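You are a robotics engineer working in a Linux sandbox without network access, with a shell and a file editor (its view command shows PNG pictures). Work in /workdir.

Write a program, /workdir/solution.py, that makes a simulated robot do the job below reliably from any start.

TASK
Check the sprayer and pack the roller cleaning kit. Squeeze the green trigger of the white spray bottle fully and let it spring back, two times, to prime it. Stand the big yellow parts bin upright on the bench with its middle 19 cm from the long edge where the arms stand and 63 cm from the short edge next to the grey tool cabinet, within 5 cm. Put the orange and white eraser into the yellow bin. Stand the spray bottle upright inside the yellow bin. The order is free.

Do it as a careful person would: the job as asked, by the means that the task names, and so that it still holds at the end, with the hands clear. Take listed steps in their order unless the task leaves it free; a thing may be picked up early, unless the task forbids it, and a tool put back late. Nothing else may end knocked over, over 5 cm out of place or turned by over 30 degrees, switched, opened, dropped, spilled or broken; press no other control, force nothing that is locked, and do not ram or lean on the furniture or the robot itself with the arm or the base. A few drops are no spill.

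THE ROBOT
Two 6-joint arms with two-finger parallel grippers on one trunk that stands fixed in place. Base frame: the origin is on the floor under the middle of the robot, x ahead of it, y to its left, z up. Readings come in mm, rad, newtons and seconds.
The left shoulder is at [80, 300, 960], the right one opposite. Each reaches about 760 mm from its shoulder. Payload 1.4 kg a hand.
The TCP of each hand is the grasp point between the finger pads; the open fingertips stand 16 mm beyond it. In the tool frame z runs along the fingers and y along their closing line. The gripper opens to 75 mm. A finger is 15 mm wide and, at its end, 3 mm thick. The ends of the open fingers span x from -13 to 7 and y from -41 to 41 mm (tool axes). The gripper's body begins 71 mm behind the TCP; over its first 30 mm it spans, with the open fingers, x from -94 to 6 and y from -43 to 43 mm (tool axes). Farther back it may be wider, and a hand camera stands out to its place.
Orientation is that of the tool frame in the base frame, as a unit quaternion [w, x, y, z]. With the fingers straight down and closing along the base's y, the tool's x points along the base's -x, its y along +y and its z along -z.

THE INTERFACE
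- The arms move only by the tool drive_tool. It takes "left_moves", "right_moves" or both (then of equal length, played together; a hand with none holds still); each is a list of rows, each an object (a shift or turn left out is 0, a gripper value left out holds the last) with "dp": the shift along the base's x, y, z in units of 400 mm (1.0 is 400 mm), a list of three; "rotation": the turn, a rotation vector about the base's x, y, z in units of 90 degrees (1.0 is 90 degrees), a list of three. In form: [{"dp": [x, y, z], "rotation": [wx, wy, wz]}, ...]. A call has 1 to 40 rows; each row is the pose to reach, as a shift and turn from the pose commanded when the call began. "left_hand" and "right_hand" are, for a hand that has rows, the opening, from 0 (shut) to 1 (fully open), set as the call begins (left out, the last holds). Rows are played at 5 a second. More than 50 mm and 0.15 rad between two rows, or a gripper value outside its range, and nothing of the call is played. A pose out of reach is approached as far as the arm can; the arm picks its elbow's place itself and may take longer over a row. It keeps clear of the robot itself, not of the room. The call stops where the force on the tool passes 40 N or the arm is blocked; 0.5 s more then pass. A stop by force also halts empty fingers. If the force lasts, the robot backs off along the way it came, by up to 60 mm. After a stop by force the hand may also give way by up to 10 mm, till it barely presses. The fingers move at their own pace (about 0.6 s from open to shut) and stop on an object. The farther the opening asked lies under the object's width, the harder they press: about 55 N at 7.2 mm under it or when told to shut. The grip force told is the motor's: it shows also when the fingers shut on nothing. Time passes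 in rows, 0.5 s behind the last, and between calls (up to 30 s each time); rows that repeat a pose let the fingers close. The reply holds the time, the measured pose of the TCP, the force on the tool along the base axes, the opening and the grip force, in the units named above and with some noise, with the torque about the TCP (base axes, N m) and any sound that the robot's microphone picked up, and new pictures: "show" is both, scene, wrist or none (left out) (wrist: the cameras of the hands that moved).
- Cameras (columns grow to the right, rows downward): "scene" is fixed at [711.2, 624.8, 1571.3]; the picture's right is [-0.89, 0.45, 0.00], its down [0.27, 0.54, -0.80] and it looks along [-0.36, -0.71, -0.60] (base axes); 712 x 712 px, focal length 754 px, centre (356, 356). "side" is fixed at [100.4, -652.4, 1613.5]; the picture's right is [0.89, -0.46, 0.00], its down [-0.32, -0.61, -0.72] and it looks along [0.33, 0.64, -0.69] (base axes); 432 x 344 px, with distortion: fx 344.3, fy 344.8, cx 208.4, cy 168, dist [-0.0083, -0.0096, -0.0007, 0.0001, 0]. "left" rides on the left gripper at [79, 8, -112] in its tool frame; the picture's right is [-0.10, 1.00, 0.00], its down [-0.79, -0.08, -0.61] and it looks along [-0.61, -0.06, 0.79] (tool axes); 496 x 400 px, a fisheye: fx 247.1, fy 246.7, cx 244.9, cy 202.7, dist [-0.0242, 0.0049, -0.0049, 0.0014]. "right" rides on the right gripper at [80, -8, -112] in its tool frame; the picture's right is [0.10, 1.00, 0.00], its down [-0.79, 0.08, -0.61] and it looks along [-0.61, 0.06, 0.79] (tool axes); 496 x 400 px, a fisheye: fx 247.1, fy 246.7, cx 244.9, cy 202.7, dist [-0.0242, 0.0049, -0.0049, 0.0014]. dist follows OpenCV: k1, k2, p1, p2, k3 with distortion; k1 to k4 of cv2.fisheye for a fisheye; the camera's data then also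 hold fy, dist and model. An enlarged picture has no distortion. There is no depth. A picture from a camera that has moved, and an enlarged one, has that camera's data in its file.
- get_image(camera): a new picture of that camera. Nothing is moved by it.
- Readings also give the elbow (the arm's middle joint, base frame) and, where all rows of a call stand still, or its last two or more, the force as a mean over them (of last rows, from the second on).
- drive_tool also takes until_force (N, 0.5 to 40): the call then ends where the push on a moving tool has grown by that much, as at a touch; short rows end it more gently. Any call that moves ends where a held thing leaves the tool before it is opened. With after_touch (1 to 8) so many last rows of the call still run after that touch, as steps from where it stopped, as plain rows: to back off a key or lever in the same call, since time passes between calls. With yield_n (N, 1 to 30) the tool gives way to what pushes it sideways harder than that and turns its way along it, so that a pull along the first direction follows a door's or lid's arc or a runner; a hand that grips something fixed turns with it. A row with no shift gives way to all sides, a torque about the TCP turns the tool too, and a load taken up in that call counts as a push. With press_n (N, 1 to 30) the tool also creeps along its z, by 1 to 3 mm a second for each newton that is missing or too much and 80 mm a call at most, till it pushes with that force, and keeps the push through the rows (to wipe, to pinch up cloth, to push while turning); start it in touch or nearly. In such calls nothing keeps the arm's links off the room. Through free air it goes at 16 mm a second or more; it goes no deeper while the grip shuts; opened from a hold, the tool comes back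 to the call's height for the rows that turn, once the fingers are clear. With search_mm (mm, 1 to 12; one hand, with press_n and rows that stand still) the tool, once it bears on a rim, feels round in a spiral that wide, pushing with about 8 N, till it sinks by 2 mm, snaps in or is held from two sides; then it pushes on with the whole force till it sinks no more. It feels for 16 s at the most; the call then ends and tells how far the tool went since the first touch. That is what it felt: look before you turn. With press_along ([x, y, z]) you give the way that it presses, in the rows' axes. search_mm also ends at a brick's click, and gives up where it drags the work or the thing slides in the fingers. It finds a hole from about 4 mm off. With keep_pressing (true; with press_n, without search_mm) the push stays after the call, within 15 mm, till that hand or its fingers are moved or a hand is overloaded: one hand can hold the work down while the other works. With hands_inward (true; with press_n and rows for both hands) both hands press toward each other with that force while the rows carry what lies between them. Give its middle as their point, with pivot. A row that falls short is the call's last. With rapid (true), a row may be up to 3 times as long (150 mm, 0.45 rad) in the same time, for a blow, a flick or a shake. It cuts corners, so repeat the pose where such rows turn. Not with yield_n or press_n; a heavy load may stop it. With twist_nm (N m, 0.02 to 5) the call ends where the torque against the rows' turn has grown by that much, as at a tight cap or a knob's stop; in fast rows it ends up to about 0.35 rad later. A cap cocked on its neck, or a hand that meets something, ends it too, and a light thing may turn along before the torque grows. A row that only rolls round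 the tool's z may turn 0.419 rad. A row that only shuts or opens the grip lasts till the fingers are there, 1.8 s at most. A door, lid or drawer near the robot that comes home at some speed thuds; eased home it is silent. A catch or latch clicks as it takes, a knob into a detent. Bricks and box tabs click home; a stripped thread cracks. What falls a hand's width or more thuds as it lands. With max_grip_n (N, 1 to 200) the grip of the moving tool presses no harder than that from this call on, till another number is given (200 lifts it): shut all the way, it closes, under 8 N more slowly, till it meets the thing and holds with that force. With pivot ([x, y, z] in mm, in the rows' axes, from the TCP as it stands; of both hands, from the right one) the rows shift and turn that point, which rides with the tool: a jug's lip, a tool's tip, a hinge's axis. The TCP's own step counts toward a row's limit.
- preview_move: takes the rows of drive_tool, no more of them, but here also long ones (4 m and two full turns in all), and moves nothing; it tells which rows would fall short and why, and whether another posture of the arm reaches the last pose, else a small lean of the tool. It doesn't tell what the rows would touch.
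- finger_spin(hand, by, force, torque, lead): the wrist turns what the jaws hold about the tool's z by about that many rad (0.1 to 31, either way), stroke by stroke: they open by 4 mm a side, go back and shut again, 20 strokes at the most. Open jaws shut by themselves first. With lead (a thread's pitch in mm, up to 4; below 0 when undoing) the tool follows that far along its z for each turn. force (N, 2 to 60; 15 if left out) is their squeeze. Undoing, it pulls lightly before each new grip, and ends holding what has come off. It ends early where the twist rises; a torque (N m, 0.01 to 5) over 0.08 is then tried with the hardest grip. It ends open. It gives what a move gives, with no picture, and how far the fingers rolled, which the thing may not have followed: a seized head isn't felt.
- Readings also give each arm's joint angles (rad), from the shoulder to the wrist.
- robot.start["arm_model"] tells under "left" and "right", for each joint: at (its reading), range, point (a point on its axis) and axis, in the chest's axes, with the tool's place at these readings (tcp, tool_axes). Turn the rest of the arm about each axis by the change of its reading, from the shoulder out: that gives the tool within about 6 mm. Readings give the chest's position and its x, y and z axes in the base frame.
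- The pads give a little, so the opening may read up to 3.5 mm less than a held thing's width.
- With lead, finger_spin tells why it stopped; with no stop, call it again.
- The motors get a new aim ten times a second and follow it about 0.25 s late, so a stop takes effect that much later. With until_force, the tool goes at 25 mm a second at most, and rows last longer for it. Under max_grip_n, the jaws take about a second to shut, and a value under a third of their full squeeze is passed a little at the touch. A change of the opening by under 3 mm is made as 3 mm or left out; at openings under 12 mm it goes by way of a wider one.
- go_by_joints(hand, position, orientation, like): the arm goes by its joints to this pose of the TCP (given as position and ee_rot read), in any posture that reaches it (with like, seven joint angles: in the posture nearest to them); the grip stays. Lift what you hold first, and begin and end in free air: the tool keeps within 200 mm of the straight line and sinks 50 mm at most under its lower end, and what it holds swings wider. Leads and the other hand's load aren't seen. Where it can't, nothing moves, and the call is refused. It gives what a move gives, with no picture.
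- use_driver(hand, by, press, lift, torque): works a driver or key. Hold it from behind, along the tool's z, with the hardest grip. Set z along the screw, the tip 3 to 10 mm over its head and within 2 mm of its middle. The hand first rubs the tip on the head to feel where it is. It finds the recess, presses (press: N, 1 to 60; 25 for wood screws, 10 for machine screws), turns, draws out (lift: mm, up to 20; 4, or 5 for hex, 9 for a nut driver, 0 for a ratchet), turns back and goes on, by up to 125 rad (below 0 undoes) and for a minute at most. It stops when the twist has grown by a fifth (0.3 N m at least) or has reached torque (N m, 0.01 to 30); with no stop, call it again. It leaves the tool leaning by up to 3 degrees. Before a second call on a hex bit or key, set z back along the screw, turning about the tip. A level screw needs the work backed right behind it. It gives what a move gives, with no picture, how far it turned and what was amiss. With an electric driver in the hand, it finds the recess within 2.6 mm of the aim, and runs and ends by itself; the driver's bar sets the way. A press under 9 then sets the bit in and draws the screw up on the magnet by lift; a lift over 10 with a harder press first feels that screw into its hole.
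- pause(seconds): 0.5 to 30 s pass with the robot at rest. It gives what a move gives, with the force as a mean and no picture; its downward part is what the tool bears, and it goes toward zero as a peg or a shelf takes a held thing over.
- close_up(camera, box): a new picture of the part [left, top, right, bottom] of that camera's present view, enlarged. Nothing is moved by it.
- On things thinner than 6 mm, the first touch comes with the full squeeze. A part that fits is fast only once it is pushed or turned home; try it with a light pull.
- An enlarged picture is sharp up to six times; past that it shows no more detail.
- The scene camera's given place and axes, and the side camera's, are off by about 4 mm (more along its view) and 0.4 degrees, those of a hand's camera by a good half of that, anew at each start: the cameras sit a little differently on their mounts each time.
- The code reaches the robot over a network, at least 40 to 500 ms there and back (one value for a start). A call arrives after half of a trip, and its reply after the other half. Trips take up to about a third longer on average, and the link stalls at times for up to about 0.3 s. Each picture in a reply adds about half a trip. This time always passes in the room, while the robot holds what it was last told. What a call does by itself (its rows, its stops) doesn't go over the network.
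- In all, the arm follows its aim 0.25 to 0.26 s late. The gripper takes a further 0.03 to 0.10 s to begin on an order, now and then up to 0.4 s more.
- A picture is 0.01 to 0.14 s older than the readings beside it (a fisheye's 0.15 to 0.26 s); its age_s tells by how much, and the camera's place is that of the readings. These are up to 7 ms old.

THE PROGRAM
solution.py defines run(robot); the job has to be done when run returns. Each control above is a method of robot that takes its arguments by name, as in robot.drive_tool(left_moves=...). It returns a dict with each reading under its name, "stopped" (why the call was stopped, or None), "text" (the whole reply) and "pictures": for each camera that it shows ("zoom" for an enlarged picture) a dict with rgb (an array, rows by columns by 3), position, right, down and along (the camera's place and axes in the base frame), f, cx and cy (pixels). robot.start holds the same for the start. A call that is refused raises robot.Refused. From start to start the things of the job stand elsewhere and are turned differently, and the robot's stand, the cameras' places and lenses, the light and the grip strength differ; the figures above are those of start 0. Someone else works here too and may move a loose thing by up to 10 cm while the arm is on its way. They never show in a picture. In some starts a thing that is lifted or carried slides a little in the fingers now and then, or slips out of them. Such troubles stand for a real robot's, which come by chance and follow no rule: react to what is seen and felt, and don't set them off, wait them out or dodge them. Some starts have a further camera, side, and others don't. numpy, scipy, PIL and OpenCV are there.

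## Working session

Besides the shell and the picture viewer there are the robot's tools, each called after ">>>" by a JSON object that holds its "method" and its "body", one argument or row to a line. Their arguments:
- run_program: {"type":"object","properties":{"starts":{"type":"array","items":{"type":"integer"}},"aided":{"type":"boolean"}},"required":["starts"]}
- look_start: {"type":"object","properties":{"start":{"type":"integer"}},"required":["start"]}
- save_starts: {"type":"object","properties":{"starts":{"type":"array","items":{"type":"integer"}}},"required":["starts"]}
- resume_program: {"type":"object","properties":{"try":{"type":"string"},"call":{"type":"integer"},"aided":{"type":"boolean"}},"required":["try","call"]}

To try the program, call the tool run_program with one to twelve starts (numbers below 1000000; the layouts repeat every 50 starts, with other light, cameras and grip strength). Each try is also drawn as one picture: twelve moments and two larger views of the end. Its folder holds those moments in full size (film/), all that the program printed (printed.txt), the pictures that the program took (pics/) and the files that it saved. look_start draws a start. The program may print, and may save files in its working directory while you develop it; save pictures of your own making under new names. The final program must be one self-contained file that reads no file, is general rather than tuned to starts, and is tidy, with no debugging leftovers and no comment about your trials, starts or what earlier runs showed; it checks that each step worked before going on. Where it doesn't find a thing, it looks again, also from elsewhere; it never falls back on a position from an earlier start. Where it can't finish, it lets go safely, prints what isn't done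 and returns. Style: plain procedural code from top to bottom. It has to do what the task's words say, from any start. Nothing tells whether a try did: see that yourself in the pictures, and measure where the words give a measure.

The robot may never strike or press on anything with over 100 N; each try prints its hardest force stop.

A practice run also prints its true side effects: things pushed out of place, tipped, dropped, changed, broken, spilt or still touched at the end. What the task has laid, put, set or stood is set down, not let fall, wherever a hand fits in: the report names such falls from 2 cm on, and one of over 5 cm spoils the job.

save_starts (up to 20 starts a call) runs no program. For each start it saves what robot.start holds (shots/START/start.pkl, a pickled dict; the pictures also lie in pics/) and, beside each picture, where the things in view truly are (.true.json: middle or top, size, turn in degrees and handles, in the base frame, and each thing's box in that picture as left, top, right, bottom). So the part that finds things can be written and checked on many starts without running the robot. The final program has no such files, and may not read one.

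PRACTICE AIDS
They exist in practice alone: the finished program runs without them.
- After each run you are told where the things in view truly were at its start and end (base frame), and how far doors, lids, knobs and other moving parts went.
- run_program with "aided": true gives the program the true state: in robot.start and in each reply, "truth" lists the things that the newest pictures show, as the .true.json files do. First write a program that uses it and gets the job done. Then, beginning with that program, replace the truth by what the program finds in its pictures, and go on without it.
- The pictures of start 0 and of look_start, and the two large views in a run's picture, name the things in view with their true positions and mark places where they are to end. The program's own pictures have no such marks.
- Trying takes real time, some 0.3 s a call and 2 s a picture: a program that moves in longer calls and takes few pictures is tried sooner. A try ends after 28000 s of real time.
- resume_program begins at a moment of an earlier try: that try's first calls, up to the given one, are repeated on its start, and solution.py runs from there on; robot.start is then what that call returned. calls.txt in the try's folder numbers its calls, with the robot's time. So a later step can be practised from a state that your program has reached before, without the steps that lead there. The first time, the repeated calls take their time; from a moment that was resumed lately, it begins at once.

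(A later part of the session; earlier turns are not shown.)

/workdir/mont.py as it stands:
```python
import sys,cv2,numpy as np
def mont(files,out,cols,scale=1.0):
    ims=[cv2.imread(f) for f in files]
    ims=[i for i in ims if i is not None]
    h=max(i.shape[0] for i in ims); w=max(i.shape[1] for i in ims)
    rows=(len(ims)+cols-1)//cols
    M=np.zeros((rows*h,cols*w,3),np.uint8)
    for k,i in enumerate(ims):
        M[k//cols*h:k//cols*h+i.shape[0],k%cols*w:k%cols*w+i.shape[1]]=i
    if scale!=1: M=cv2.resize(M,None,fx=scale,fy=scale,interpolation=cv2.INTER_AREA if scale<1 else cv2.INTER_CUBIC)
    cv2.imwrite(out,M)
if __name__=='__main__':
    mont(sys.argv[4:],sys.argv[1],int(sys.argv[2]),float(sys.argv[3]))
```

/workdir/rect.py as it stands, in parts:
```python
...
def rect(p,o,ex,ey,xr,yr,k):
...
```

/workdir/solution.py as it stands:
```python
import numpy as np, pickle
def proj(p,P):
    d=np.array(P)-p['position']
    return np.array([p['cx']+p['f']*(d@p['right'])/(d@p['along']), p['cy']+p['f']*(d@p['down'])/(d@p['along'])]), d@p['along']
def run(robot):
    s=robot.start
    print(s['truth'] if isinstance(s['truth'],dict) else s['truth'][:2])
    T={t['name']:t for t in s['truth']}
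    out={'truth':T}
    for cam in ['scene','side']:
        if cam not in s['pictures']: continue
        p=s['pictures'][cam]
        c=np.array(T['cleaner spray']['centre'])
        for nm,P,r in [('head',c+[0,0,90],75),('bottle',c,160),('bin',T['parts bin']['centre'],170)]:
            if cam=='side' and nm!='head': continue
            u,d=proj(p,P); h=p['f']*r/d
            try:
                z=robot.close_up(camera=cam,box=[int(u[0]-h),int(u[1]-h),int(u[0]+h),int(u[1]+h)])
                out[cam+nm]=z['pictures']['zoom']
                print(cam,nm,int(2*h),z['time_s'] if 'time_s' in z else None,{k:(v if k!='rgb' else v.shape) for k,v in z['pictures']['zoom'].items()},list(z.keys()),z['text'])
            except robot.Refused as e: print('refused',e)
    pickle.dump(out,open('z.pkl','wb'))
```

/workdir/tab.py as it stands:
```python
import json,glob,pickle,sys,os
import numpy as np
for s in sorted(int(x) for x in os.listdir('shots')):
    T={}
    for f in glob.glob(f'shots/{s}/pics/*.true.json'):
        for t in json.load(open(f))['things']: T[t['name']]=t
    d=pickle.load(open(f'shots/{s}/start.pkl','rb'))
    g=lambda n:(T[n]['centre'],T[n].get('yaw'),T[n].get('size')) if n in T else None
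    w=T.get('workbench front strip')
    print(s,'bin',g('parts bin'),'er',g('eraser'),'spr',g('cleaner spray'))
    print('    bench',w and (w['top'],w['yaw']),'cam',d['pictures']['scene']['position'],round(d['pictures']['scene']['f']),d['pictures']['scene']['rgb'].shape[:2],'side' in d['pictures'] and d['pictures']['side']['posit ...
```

View /workdir/v/a.png

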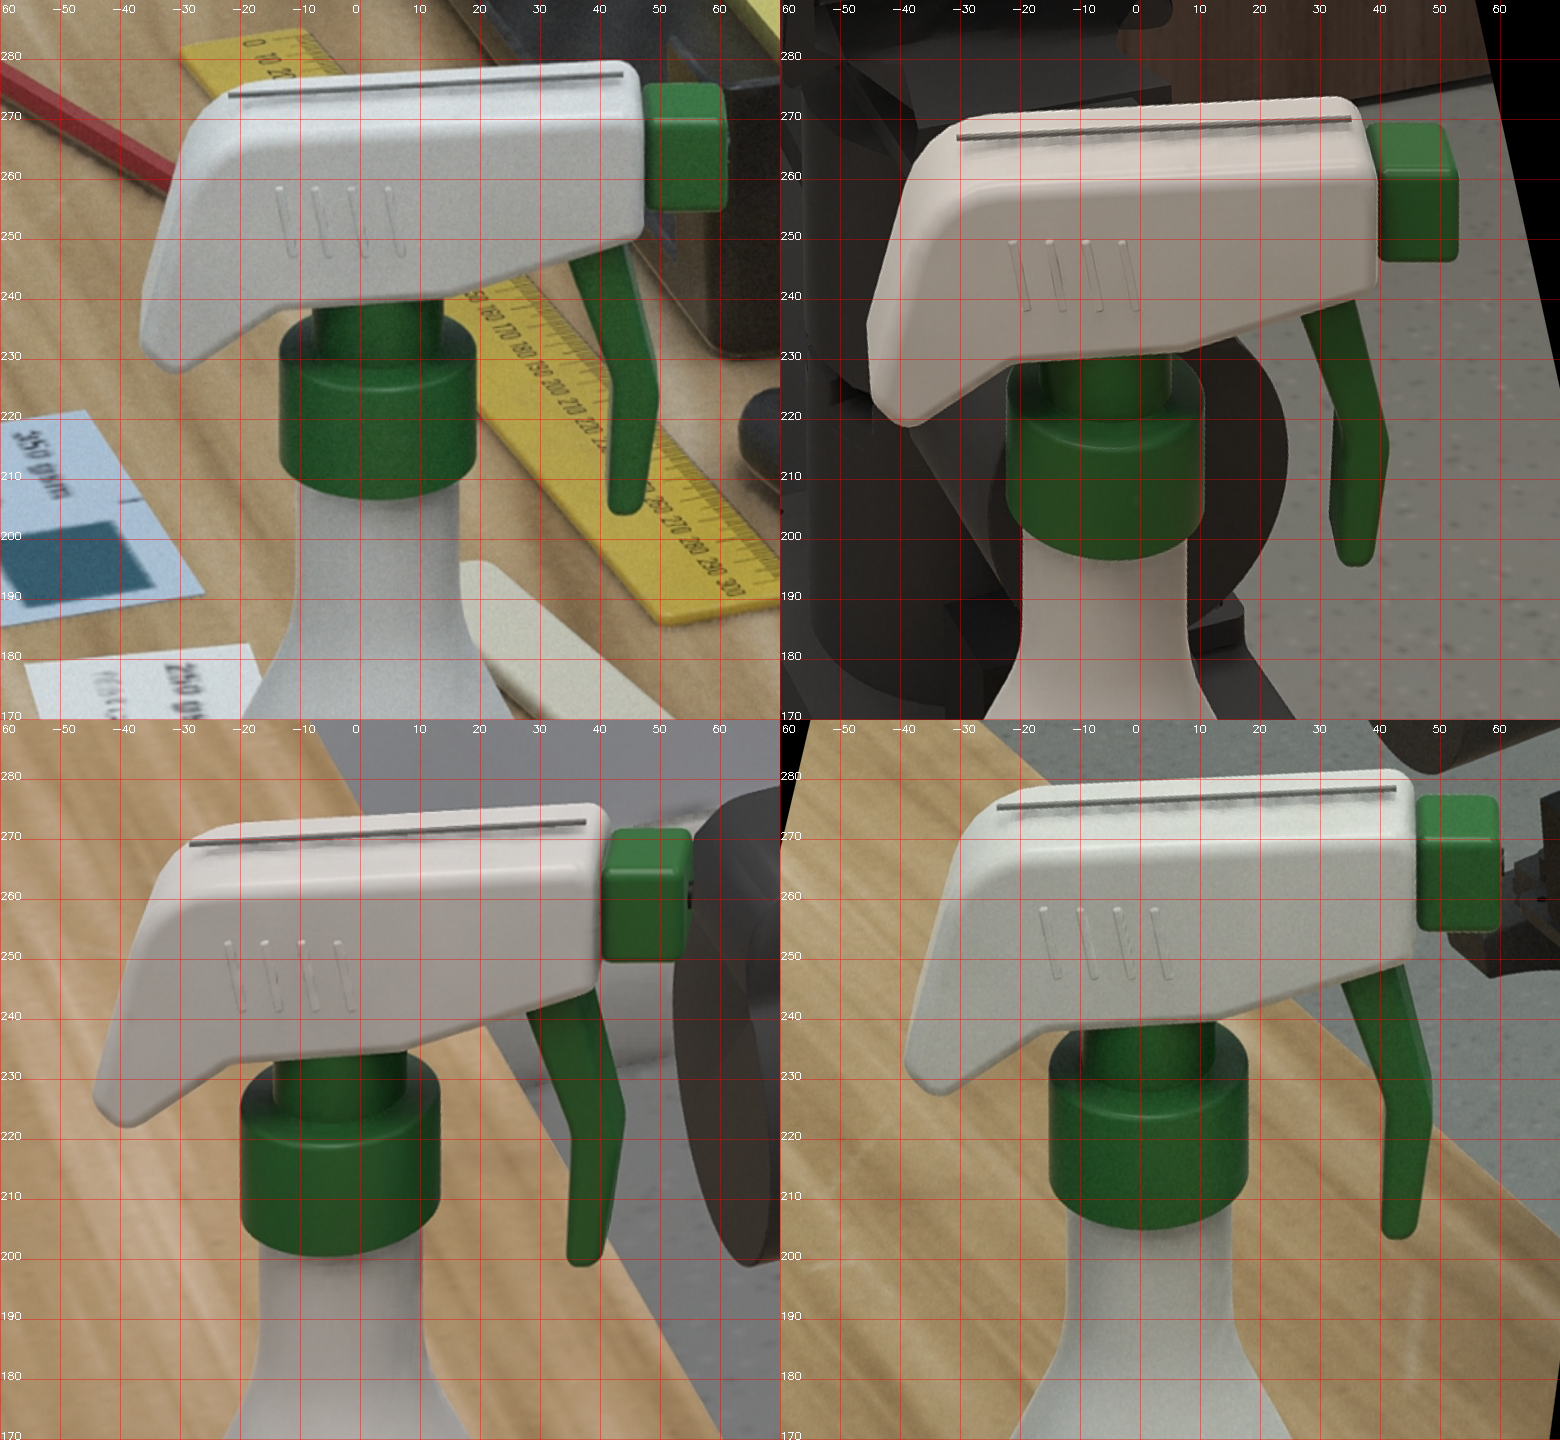

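```bash
cd /workdir
cat > kin.py <<'E'
import numpy as np,pickle
from scipy.spatial.transform import Rotation as Rot
d=pickle.load(open('/workdir/shots/0/start.pkl','rb'))
J=[0,1,3,4,5,6]
def rv(v):
    return Rot.from_rotvec(v).as_matrix()
def fk(m,q,chest=np.array([0,0,960.])):
    R=np.eye(3); t=chest.copy(); pts=[];axs=[]
    for k,j in enumerate(J):
        a=np.array(m['axis'][j]); a/=np.linalg.norm(a); p=np.array(m['point'][j])
        pts.append(R@p+t); axs.append(R@a)
        Q=rv(a*(q[k]-m['at'][j]))
        t=t+R@(p-Q@p); R=R@Q
    return R@np.array(m['tcp'])+t, R@np.array(m['tool_axes']).T, np.array(pts),np.array(axs)
def ik(m,p,R,q0,n=40):
    lo,hi=np.array(m['range'])[J].T
    q=np.array(q0,float)
    for i in range(n):
        pp,RR,pts,axs=fk(m,q)
        e=np.r_[p-pp,200*Rot.from_matrix(R@RR.T).as_rotvec()]
        if np.linalg.norm(e)<0.2: break
        Jm=np.vstack([np.cross(axs,pp-pts).T,200*axs.T])
        dq=Jm.T@np.linalg.solve(Jm@Jm.T+100*np.eye(6),e)
        q=np.clip(q+dq/max(1,np.abs(dq).max()/0.4),lo,hi)
    return q,np.linalg.norm(e),np.minimum(q-lo,hi-q).min()
def ori(az,tilt,roll=0):
    az,tilt=np.radians([az,tilt])
    z=np.array([np.cos(az)*np.cos(tilt),np.sin(az)*np.cos(tilt),-np.sin(tilt)]); y=np.array([-np.sin(az),np.cos(az),0])
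    return np.c_[np.cross(y,z),y,z]@rv([0,0,np.radians(roll)])
if __name__=='__main__':
    m=d['arm_model']['left']
    for P,tilt in [((460,220,1068),10),((550,260,1068),10),((640,280,1068),10),((625,115,1068),10),((530,350,1068),10),((550,260,1050),25),((640,280,1050),25),((550,-70,1050),25),((550,-70,1190),25),((600,-120,1050),25),((600,-120,1190),25),((600,-120,1190),10)]:
        s=''
        for az in range(-120,121,10):
            q,e,mg=ik(m,np.array(P,float),ori(az,tilt),[0,0.2,1.8,-0.2,1.57,0])
            s+=' %2d'%min(99,np.degrees(mg)) if e<1 else '  .'
        print(P,tilt,s)
    for P in [(400,250,876),(540,90,876),(418,-7,876),(520,-70,880),(570,-120,880),(570,-20,880),(520,-70,1020),(570,-120,1020),(570,-20,1020),(450,200,1020),(450,200,1060),(400,200,1100)]:
        s=''
        az=np.degrees(np.arctan2(P[1]-300,P[0]-60))
        for tilt in range(100,39,-5):
            q,e,mg=ik(m,np.array(P,float),ori(az,tilt),[0,0.2,1.8,0.5,1.57,0])
            s+=' %2d'%min(99,np.degrees(mg)) if e<1 else '  .'
        print(P,s)
E
python3 kin.py
```

```text
(460, 220, 1068) 10   .  .  .  .  1 11 20 31 44 41 39 39 40 42 41 28 17  9  .  .  .  .  .  .  .
(550, 260, 1068) 10   .  .  .  .  .  9 17 28 39 52 56 55 55 56 53 40 28 18 10  .  .  .  .  .  .
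(640, 280, 1068) 10   .  .  .  .  .  . 17 27 39 51 63 71 71 71 58 46 34 23 14  .  .  .  .  .  .
(625, 115, 1068) 10   .  .  .  . 14 24 35 46 59 72 72 72 64 51 39 28 17  .  .  .  .  .  .  .  .
(530, 350, 1068) 10   .  .  .  .  .  .  9 16 26 38 50 53 51 51 52 53 40 28 18 10  .  .  .  .  .
(550, 260, 1050) 25   .  .  .  .  . 16 29 37 46 57 69 69 68 70 58 47 37 30 18  .  .  .  .  .  .
(640, 280, 1050) 25   .  .  .  .  .  .  . 36 45 56 67 78 78 74 62 51 42 33  .  .  .  .  .  .  .
(550, -70, 1050) 25   .  .  .  . 30 50 59 64 66 66 62 56 43  .  .  .  .  .  .  .  .  .  .  .  .
(550, -70, 1190) 25   .  .  .  .  .  .  .  .  .  .  .  .  .  .  .  .  .  .  .  .  .  .  .  .  .
(600, -120, 1050) 25   .  .  .  .  .  .  .  .  .  .  .  .  .  .  .  .  .  .  .  .  .  .  .  .  .
(600, -120, 1190) 25   .  .  .  .  .  .  .  .  .  .  .  .  .  .  .  .  .  .  .  .  .  .  .  .  .
(600, -120, 1190) 10   .  .  .  .  .  .  .  .  .  .  .  .  .  .  .  .  .  .  .  .  .  .  .  .  .
(400, 250, 876)  15 22 29 35 42 48 55 53 47 42 36 31 26
(540, 90, 876)   .  .  .  .  . 17 32 43 53 63 72 77 70
(418, -7, 876)   .  .  . 12 24 34 43 52 60 69 68 61 55
(520, -70, 880)   .  .  .  .  .  .  .  . 28 48 60 71 75
(570, -120, 880)   .  .  .  .  .  .  .  .  .  .  . 15 43
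(570, -20, 880)   .  .  .  .  .  .  .  .  . 40 55 66 73
(520, -70, 1020)   .  .  .  .  .  .  .  .  .  .  . 36 51
(570, -120, 1020)   .  .  .  .  .  .  .  .  .  .  .  .  .
(570, -20, 1020)   .  .  .  .  .  .  .  .  .  .  . 21 46
(450, 200, 1020)   .  .  .  .  2 11 19 27 34 42 49 57 62
(450, 200, 1060)   .  .  .  .  .  .  8 16 25 32 40 48 56
(400, 200, 1100)   .  .  .  .  .  .  1  9 16 23 31 38 45
```

```bash
cd /workdir
cat > exlib.py <<'E'
import numpy as np, pickle, time
from scipy.spatial.transform import Rotation as Rot
LOG=[]; S={}
def pose(h):
    r=S['r']; q=r[h+'_ee_rot']
    return np.array(r[h+'_position']),Rot.from_quat([q[1],q[2],q[3],q[0]]).as_matrix()
def ori(az,tilt,roll=0):
    az,tilt=np.radians([az,tilt])
    z=np.array([np.cos(az)*np.cos(tilt),np.sin(az)*np.cos(tilt),-np.sin(tilt)]); y=np.array([-np.sin(az),np.cos(az),0])
    return np.c_[np.cross(y,z),y,z]@Rot.from_rotvec([0,0,np.radians(roll)]).as_matrix()
def move(h,p=None,R=None,step=30,grip=None,hold=1,tag='',**kw):
    p0,R0=pose(h)
    dp=np.zeros(3) if p is None else np.array(p)-p0
    w=np.zeros(3) if R is None else Rot.from_matrix(R@R0.T).as_rotvec()
    n=int(max(1,np.ceil(np.linalg.norm(dp)/step),np.ceil(np.linalg.norm(w)/0.12)))
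    rows=[{'dp':list(dp*k/n/400),'rotation':list(w*k/n/(np.pi/2))} for k in list(range(1,n+1))+[n]*hold]
    a={h+'_moves':rows}
    if grip is not None: a[h+'_hand']=grip
    r=S['robot'].drive_tool(**a,**kw); S['r']=r
    p1,R1=pose(h)
    print(tag,h,'t',r['time_s'],'p',p1,'err',np.round(p1-p0-dp,1),'roterr',np.round(np.degrees(Rot.from_matrix(R1@(Rot.from_rotvec(w).as_matrix()@R0).T).as_rotvec()),1),'F',r[h+'_contact_force'],'op',r[h+'_opening'],r[h+'_gripper_force'],r['stopped'] or '')
    return r
def snap(cam,name,box=None):
    z=S['robot'].get_image(camera=cam) if box is None else S['robot'].close_up(camera=cam,box=[int(b) for b in box])
    LOG.append(dict(name=name,cam=cam,pic=list(z['pictures'].values())[0],truth=z.get('truth'),r={k:v for k,v in S['r'].items() if k not in('pictures','truth')}))
    pickle.dump(LOG,open('log.pkl','wb'))
    return LOG[-1]['pic']
def zoom_at(cam,name,P,rad):
    p=S['robot'].start['pictures'][cam]
    d=np.array(P)-p['position']; z=d@p['along']; u=np.array([p['cx']+p['f']*(d@p['right'])/z, p['cy']+p['f']*(d@p['down'])/z]); h=p['f']*rad/z
    H,W=p['rgb'].shape[:2]
    u=np.clip(u,h,[W-h,H-h])
    return snap(cam,name,[u[0]-h,u[1]-h,u[0]+h,u[1]+h])
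def init(robot):
    S['robot']=robot; S['r']=robot.start
    return {t['name']:t for t in robot.start.get('truth',[])}
E
cat > e1.py <<'E'
def run(robot):
    T=init(robot)
    c=np.array(T['cleaner spray']['centre']); a=np.radians(T['cleaner spray']['yaw'])
    for h in ['left','right']:
        move(h,pose(h)[0]+[-30,0,130],ori(0,80))
    az=T['cleaner spray']['yaw']-90
    az=(az+90)%180-90
    print('az',az)
    move('left',[340,300,1070],ori(0,45)); snap('left','l45')
    move('left',[380,300,1070],ori(0,10)); snap('left','l10'); zoom_at('scene','hand',[320,300,1080],130)
    move('left',grip=0,hold=4);snap('left','l10c');  zoom_at('scene','handc',[320,300,1080],130)
    move('left',grip=1,hold=4)
    for k,d in enumerate([[0,0,3],[0,0,3],[0,0,3],[0,0,-3],[0,0,-3],[0,0,-3],[0,3,0],[0,3,0],[0,-3,0],[0,-3,0],[3,0,0],[3,0,0],[-3,0,0],[-3,0,0]]):
        move('left',pose('left')[0]+d)
    P=np.array([c[0],c[1],1068])
    for azz,tl,back in [(0,10,120),(-30,10,120),(-30,10,80),(-30,0,80),(-30,25,80),(20,10,80)]:
        R=ori(azz,tl); move('left',P-R[:,2]*back,R); snap('left',f'b{azz}_{tl}_{back}')
    snap('left','zoom',[148,103,348,303])
    move('left',[340,300,1070],ori(0,45))
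    move('right',[390,-560,1000],ori(-30,75)); snap('right','corner_hi')
    move('right',[390,-620,900],ori(-30,85)); snap('right','corner_lo')
    move('right',[390,-560,1040],ori(-30,70))
    move('right',[380,-300,1050],ori(0,70)); snap('right','bin1')
    move('right',[480,-300,1050],ori(0,60)); snap('right','bin2')
    snap('scene','end')
    print(S['r']['text'])
E
cat exlib.py e1.py > solution.py
```

```text
(no output)
```

>>> {"method": "run_program", "body": {
  "starts": [7],
  "aided": true
}}

```text
start 7: the program ran to its end; ended at 48 s after 49 calls; force stops 0; side effects: none; picture: runs/004_start7/film.png
truly, at the start (base frame, mm): cleaner spray trigger middle [491.0, 239.0, 1085.0], turned to -0.0 degrees (shut 0.0, open 20.0); parts bin middle [530.0, -270.0, 922.0], turned -90.0 degrees; workbench front strip top [510.0, 150.0, 860.0], turned -90.0 degrees; eraser middle [481.0, 117.0, 866.0], turned -13.0 degrees; cleaner spray middle [525.0, 254.0, 995.0], turned 24.0 degrees; small hex key middle [691.0, -231.0, 861.0], turned -75.0 degrees; yellow disc left tip middle [680.0, -434.0, 861.0], turned to -0.0 degrees (shut 0.0, open 50.0); blue disc right wing middle [695.0, -201.0, 861.0], turned to -0.0 degrees (shut 0.0, open 50.0); yellow disc left wing middle [676.0, -459.0, 861.0], turned to -0.0 degrees (shut 0.0, open 50.0); blue scoring disc middle [701.0, -168.0, 861.0], turned -50.0 degrees; yellow disc right tip middle [705.0, -425.0, 861.0], turned to -0.0 degrees (shut 0.0, open 50.0); light test card middle [685.0, 480.0, 860.0], its own corners [[658.0, 523.0, 860.0], [664.0, 433.0, 860.0], [712.0, 437.0, 860.0], [706.0, 527.0, 860.0]], 100% lying open; blue disc right tip middle [719.0, -210.0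, 861.0], turned to -0.0 degrees (shut 0.0, open 50.0); yellow scoring disc middle [707.0, -470.0, 861.0], turned 110.0 degrees; tommy bar middle [745.0, -320.0, 863.0], turned 8.0 degrees; yellow disc right wing middle [724.0, -441.0, 861.0], turned to -0.0 degrees (shut 0.0, open 50.0)
truly, at the end (base frame, mm): cleaner spray trigger middle [491.0, 239.0, 1085.0], turned to -0.0 degrees (shut 0.0, open 20.0); parts bin middle [530.0, -270.0, 922.0], turned -90.0 degrees; workbench front strip top [510.0, 150.0, 860.0], turned -90.0 degrees; eraser middle [481.0, 117.0, 866.0], turned -13.0 degrees; cleaner spray middle [525.0, 254.0, 995.0], turned 24.0 degrees; small hex key middle [691.0, -231.0, 861.0], turned -75.0 degrees; blue disc right wing middle [695.0, -201.0, 861.0], turned to -0.0 degrees (shut 0.0, open 50.0); yellow disc left tip middle [680.0, -434.0, 861.0], turned to -0.0 degrees (shut 0.0, open 50.0); yellow disc left wing middle [676.0, -459.0, 861.0], turned to -0.0 degrees (shut 0.0, open 50.0); yellow disc right tip middle [705.0, -425.0, 861.0], turned to -0.0 degrees (shut 0.0, open 50.0); blue disc right tip middle [719.0, -210.0, 861.0], turned to -0.0 degrees (shut 0.0, open 50.0); blue scoring disc middle [701.0, -168.0, 861.0], turned -50.0 degrees; tommy bar middle [745.0, -320.0, 863.0], turned 8.0 degrees; yellow disc right wing middle [724.0, -441.0, 861.0], turned to -0.0 degrees (shut 0.0, open 50.0); blue disc left tip middle [739.0, -194.0, 861.0], turned to -0.0 degrees (shut 0.0, open 50.0); yellow scoring disc middle [707.0, -470.0, 861.0], turned 110.0 degrees
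truly, parts that move: cleaner spray trigger turns from 0 (shut) to 20 (open) degrees: -0 at the start, -0 to -0 on the way, -0 at the end; yellow disc left tip turns from 0 (shut) to 50 (open) degrees: -0 at the start, -0 to -0 on the way, -0 at the end; blue disc right wing turns from 0 (shut) to 50 (open) degrees: -0 at the start, -0 to -0 on the way, -0 at the end; yellow disc left wing turns from 0 (shut) to 50 (open) degrees: -0 at the start, -0 to -0 on the way, -0 at the end; yellow disc right tip turns from 0 (shut) to 50 (open) degrees: -0 at the start, -0 to -0 on the way, -0 at the end; blue disc right tip turns from 0 (shut) to 50 (open) degrees: -0 at the start, -0 to -0 on the way, -0 at the end; yellow disc right wing turns from 0 (shut) to 50 (open) degrees: -0 at the start, -0 to -0 on the way, -0 at the end; blue disc left tip turns from 0 (shut) to 50 (open) degrees: -0 at the start, -0 to -0 on the way, -0 at the end
  300.9 1068.4] err [-0.7 -0.1 -2.1] roterr [ 0.   0.3 -0. ] F [-0.8, 1.2, -0.4] op 74.9 0.0 
 left t 24.4 p [ 383.6  300.7 1069.3] err [ 2.6 -0.2  0.9] roterr [ 0.1 -0.2 -0.1] F [1.3, 1.3, 1.4] op 74.9 0.0 
 left t 25.4 p [ 381.7  300.6 1073.1] err [ 1.1 -0.1  3.8] roterr [-0.  -0.6  0. ] F [1.3, 1.1, 1.3] op 74.9 0.1 
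 left t 26.5 p [ 403.2  255.3 1082.7] err [-3.6  1.3 -6.1] roterr [ 0.1  0.4 -0.1] F [-1.2, 2.5, -1.7] op 74.9 0.0 
 left t 28.4 p [ 423.1  309.5 1091.2] err [ 0.4 -3.6  2.4] roterr [-0.2  0.1  0.3] F [-1.5, -1.9, -2.6] op 74.9 0.1 
 left t 29.6 p [ 454.5  295.2 1079. ] err [-2.3  1.8 -2.9] roterr [-0.1  0.5 -0.2] F [-3.3, 0.1, -2.0] op 74.9 0.0 
 left t 30.8 p [ 459.3  293.9 1077.2] err [ 3.6 -0.1  9.2] roterr [ 0.6 -1.3  0.1] F [-0.3, -0.6, 1.5] op 74.9 0.1 
 left t 32.5 p [ 459.4  291.9 1097.3] err [-2.8  1.6 -4.5] roterr [-0.7  0.4  0.4] F [-2.0, -0.2, -2.7] op 74.9 0.1 
 left t 34.9 p [ 451.8  228.4 1081.5] err [ 0.8  1.3 -0.4] roterr [ 0.1  0.6 -0.2] F [-2.2, 2.8, -1.5] op 74.9 0.1 
 left t 37.0 p [ 340.3  297.2 1069.7] err [ 0.3 -2.8 -0.3] roterr [0.1 0.1 0.1] F [-1.9, -2.5, -3.0] op 74.9 0.1 
 right t 39.8 p [ 388.7 -555.6 1003.7] err [-1.3  4.4  3.7] roterr [-0.4 -0.3  0.5] F [-5.1, 4.1, -2.7] op 74.9 0.2 
 right t 41.6 p [ 391.8 -621.6  902.3] err [ 1.8 -1.6  2.3] roterr [ 0.2 -0.2 -0.5] F [-5.1, 5.7, -1.9] op 74.9 0.0 
 right t 43.6 p [ 387.7 -563.5 1028.8] err [ -2.3  -3.5 -11.2] roterr [0.1 1.2 0.1] F [-3.6, 2.0, -4.8] op 74.9 0.0 
 right t 46.2 p [ 382.3 -297.6 1056.2] err [2.3 2.4 6.2] roterr [ 1.  -0.7  0.5] F [2.8, -0.5, 1.4] op 74.9 0.1 
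 right t 47.8 p [ 473.7 -301.7 1051.2] err [-6.3 -1.7  1.2] roterr [-0.2  0.5 -0.5] F [-5.5, -0.4, -3.3] op 74.9 0.0 
time_s: 47.8
left_position: [340.8, 297.6, 1070.2]
left_ee_rot: [0.383, -0.002, 0.924, 0.001]
left_contact_force: [-1.4, -1.0, -2.9]
left_moment: [-0.04, -0.06, 0.04]
left_opening: 74.9
left_gripper_force: 0.1
left_joint angles: [0.016, -0.466, 0.0, 1.972, 0.85, 1.587, 0.014]
left_elbow: [-39.0, 300.9, 1195.7]
right_position: [473.7, -301.7, 1051.2]
right_ee_rot: [0.255, 0.004, 0.967, -0.003]
right_contact_force: [-5.5, -0.4, -3.3]
right_moment: [0.04, 0.05, 0.06]
right_opening: 74.9
right_gripper_force: 0.0
right_joint angles: [-0.002, 0.272, 0.0, 1.267, 1.087, 1.58, 0.003]
right_elbow: [151.0, -300.1, 1213.9]
right joints allow a turn about the tool's z of: [2.094, -2.094]
chest position: [-0.1, -0.0, 960.1]
chest axes: [[1.0, 0.0, 0.0], [0.0, 1.0, 0.0], [0.0, 0.0, 1.0]]
```

```bash
cd /workdir; head -22 runs/004_start7/printed.txt; cat > dump.py <<'E'
import pickle,sys,cv2,numpy as np
from mont import mont
L=pickle.load(open(sys.argv[1]+'/log.pkl','rb'))
sel=sys.argv[5:]
fs=[]
for i,l in enumerate(L):
    if sel and l['name'] not in sel and str(i) not in sel: continue
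    im=l['pic']['rgb'][:,:,::-1].copy(); cv2.putText(im,f"{i} {l['name']}",(5,18),0,0.6,(0,255,255),2)
    f=f'v/t{i}.png'; cv2.imwrite(f,im); fs.append(f)
mont(fs,sys.argv[2],int(sys.argv[3]),float(sys.argv[4]))
print([l['name'] for l in L])
E
python3 dump.py runs/004_start7 v/a.png 4 0.85 0 1 3 5 6 7 8 9 10 11 12 13 14 15; python3 dump.py runs/004_start7 v/b.png 2 1 2 4
```

```text
 left t 1.8 p [ 277.   301.1 1012.9] err [ 0.3 -0.2 -2.7] roterr [ 0.1  0.7 -0.2] F [-0.5, -1.3, -0.9] op 74.9 0.0 
 right t 3.5 p [ 276.4 -300.5 1011.5] err [ 0.7 -0.2 -2.9] roterr [-0.1  0.4  0.1] F [-2.8, -0.6, -3.8] op 74.9 0.0 
az -66.0
 left t 5.5 p [ 340.5  299.5 1071.5] err [ 0.5 -0.5  1.5] roterr [-0.1 -0.2  0.1] F [1.3, 1.4, 2.5] op 74.9 0.0 
 left t 7.5 p [ 379.9  300.  1070.1] err [-0.1  0.   0.1] roterr [-0.3  0.1 -0.2] F [2.0, -0.3, 2.4] op 74.9 0.0 
 left t 9.8 p [ 380.1  300.5 1070. ] err [ 0.2  0.5 -0.1] roterr [ 0.1 -0.2  0.1] F [2.8, -1.3, 1.2] op 0.0 43.3 
 left t 12.1 p [ 380.1  300.6 1069.9] err [ 0.   0.1 -0.1] roterr [0. 0. 0.] F [2.1, -1.0, 2.2] op 74.9 0.2 
 left t 13.1 p [ 380.3  300.7 1070.1] err [ 0.2  0.1 -2.8] roterr [0. 0. 0.] F [1.4, -1.9, -1.3] op 74.9 0.0 
 left t 14.0 p [ 379.6  300.5 1072. ] err [-0.7 -0.2 -1.1] roterr [0. 0. 0.] F [0.0, -0.6, -1.1] op 74.9 0.0 
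 left t 15.0 p [ 379.6  299.8 1075.5] err [ 0.  -0.7  0.5] roterr [0. 0. 0.] F [0.7, 0.3, -2.7] op 74.9 0.1 
 left t 15.9 p [ 379.4  300.7 1076.1] err [-0.2  0.9  3.6] roterr [0.  0.  0.2] F [1.4, -1.3, 1.9] op 74.9 0.1 
 left t 16.9 p [ 379.   300.9 1074.5] err [-0.4  0.2  1.4] roterr [-0.1 -0.2 -0.1] F [1.5, -1.3, 1.0] op 74.9 0.2 
 left t 17.8 p [ 379.   300.4 1071.3] err [ 0.  -0.5 -0.2] roterr [ 0.1 -0.  -0.1] F [1.7, 0.5, 2.2] op 74.9 0.0 
 left t 18.8 p [ 379.2  303.  1071.3] err [ 0.2 -0.4  0. ] roterr [0.  0.  0.2] F [0.5, -1.5, 0.4] op 74.9 0.0 
 left t 19.7 p [ 379.1  305.5 1071.3] err [-0.1 -0.5  0. ] roterr [0. 0. 0.] F [1.2, -1.9, 1.7] op 74.9 0.1 
 left t 20.7 p [ 379.5  304.7 1072.2] err [0.4 2.2 0.9] roterr [-0.  -0.3  0. ] F [0.1, 0.6, 1.5] op 74.9 0.0 
 left t 21.6 p [ 379.5  301.4 1072.3] err [ 0.  -0.3  0.1] roterr [ 0.1 -0.  -0.1] F [0.5, 1.5, 1.6] op 74.9 0.0 
 left t 22.6 p [ 381.7  301.  1070.5] err [-0.8 -0.4 -1.8] roterr [ 0.   0.2 -0. ] F [-1.0, 1.9, 0.9] op 74.9 0.0 
 left t 23.5 p [ 384.   300.9 1068.4] err [-0.7 -0.1 -2.1] roterr [ 0.   0.3 -0. ] F [-0.8, 1.2, -0.4] op 74.9 0.0 
 left t 24.4 p [ 383.6  300.7 1069.3] err [ 2.6 -0.2  0.9] roterr [ 0.1 -0.2 -0.1] F [1.3, 1.3, 1.4] op 74.9 0.0 
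 left t 25.4 p [ 381.7  300.6 1073.1] err [ 1.1 -0.1  3.8] roterr [-0.  -0.6  0. ] F [1.3, 1.1, 1.3] op 74.9 0.1 
 left t 26.5 p [ 403.2  255.3 1082.7] err [-3.6  1.3 -6.1] roterr [ 0.1  0.4 -0.1] F [-1.2, 2.5, -1.7] op 74.9 0.0 
['l45', 'l10', 'hand', 'l10c', 'handc', 'b0_10_120', 'b-30_10_120', 'b-30_10_80', 'b-30_0_80', 'b-30_25_80', 'b20_10_80', 'zoom', 'corner_hi', 'corner_lo', 'bin1', 'bin2', 'end']
['l45', 'l10', 'hand', 'l10c', 'handc', 'b0_10_120', 'b-30_10_120', 'b-30_10_80', 'b-30_0_80', 'b-30_25_80', 'b20_10_80', 'zoom', 'corner_hi', 'corner_lo', 'bin1', 'bin2', 'end']
```

View /workdir/v/a.png

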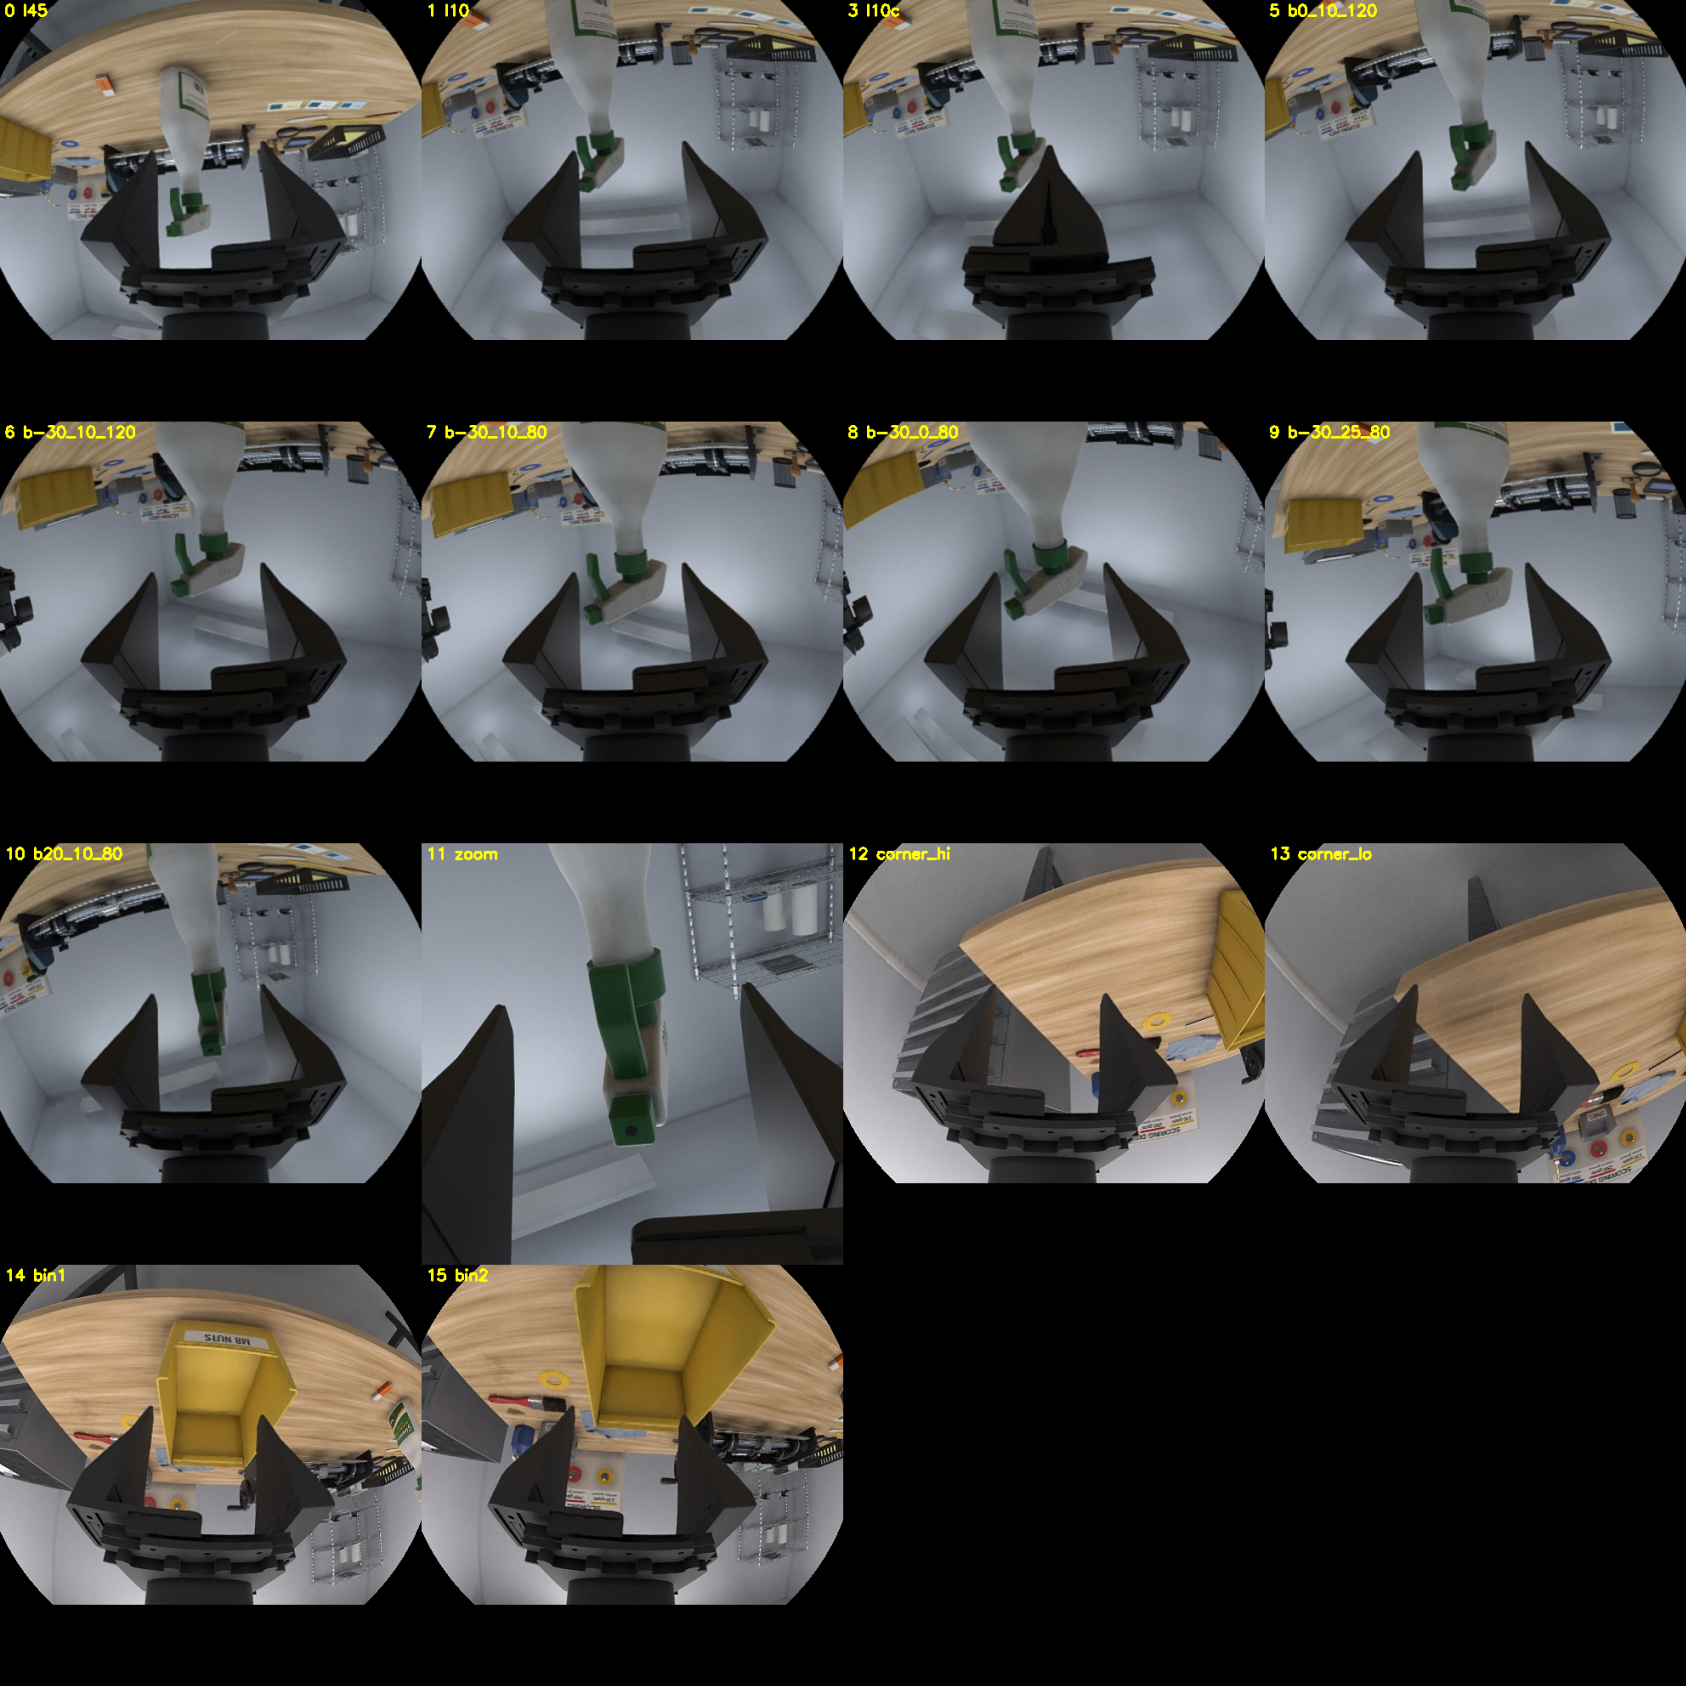

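View /workdir/v/b.png

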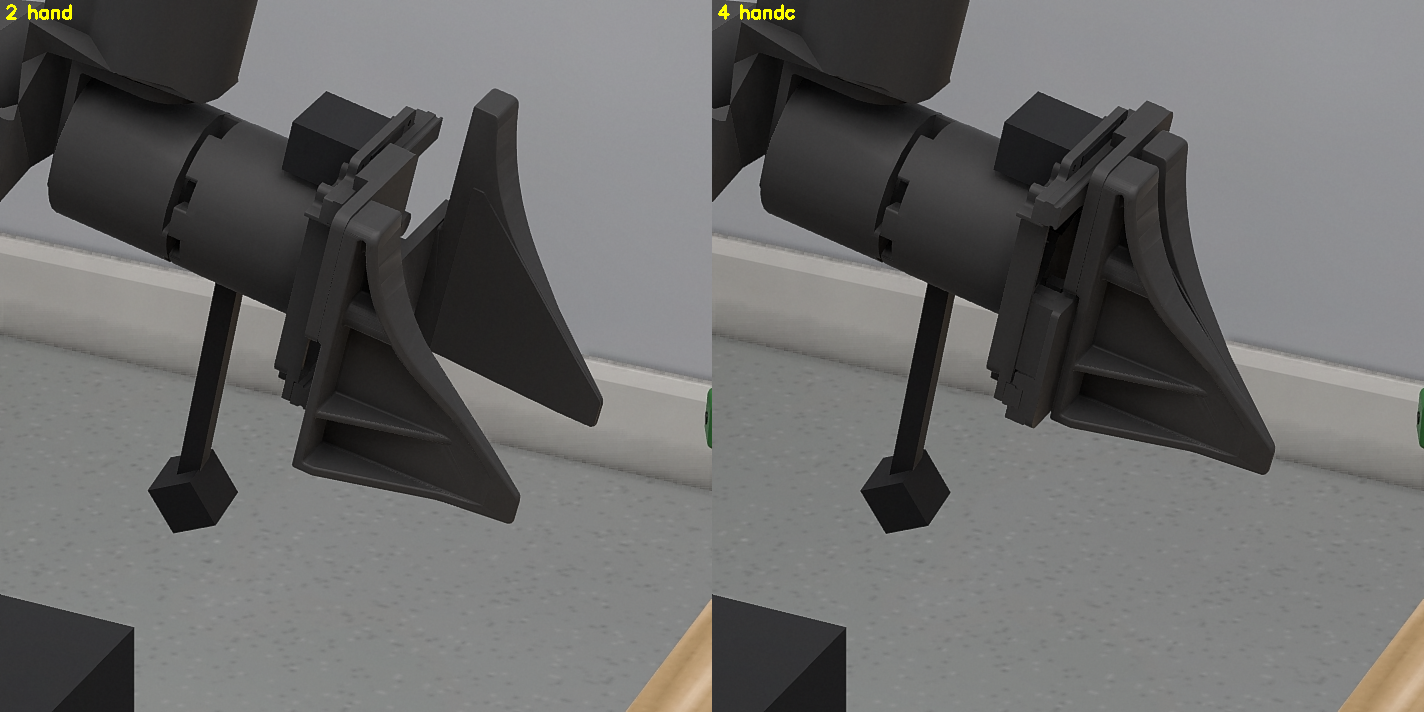

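```bash
cd /workdir; python3 - <<'E'
import pickle,cv2,numpy as np
from rect import rect,proj
from scipy.spatial.transform import Rotation as Rot
L=pickle.load(open('runs/004_start7/log.pkl','rb'))
l=L[2]; r=l['r']; q=r['left_ee_rot']; R=Rot.from_quat([q[1],q[2],q[3],q[0]]).as_matrix(); p=np.array(r['left_position'])
a=rect(l['pic'],p+37.5*R[:,1],R[:,2],-R[:,0],(-100,40),(-30,110),5)
b=rect(l['pic'],p+0*R[:,1],R[:,2],-R[:,0],(-180,53),(-120,113),3)
cv2.imwrite('v/a.png',np.hstack([a[:699],b[:699]]))
# bin corners
from scipy.optimize import least_squares
obs={0:{'bl':None}}
d=pickle.load(open('runs/003_start6/z.pkl','rb'))
for s in [0,6,8]:
    d=pickle.load(open(f'runs/003_start{s}/z.pkl','rb')); t=d['truth']['parts bin']; y=np.radians(t['yaw']-90)
    ex=np.array([np.cos(y),np.sin(y),0]); ey=np.array([-np.sin(y),np.cos(y),0]); o=np.array(t['centre'])*[1,1,0]+[0,0,860]
    im=rect(d['scenebin'],o+[0,0,125],ex,ey,(-135,135),(-90,90),3); cv2.imwrite(f'v/bt{s}.png',im)
    if s==6: cv2.imwrite('v/bf.png',rect(d['scenebin'],o+ex*115,ey,np.array([0,0,1]),(-135,135),(-30,150),3))
    if s==0:
        cv2.imwrite('v/bb.png',rect(d['scenebin'],o-ex*115,-ey,np.array([0,0,1]),(-135,135),(-30,150),3))
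d=pickle.load(open(f'runs/003_start7/z.pkl','rb')); t=d['truth']['parts bin']; y=np.radians(t['yaw']-90)
ex=np.array([np.cos(y),np.sin(y),0]); ey=np.array([-np.sin(y),np.cos(y),0]); o=np.array(t['centre'])*[1,1,0]+[0,0,860]
cv2.imwrite('v/bs.png',rect(d['scenebin'],o+ey*72,ex,np.array([0,0,1]),(-135,135),(-30,150),3))
E
python3 mont.py v/b.png 2 1 v/bt6.png v/bt8.png v/bf.png v/bs.png
```

```text
(no output)
```

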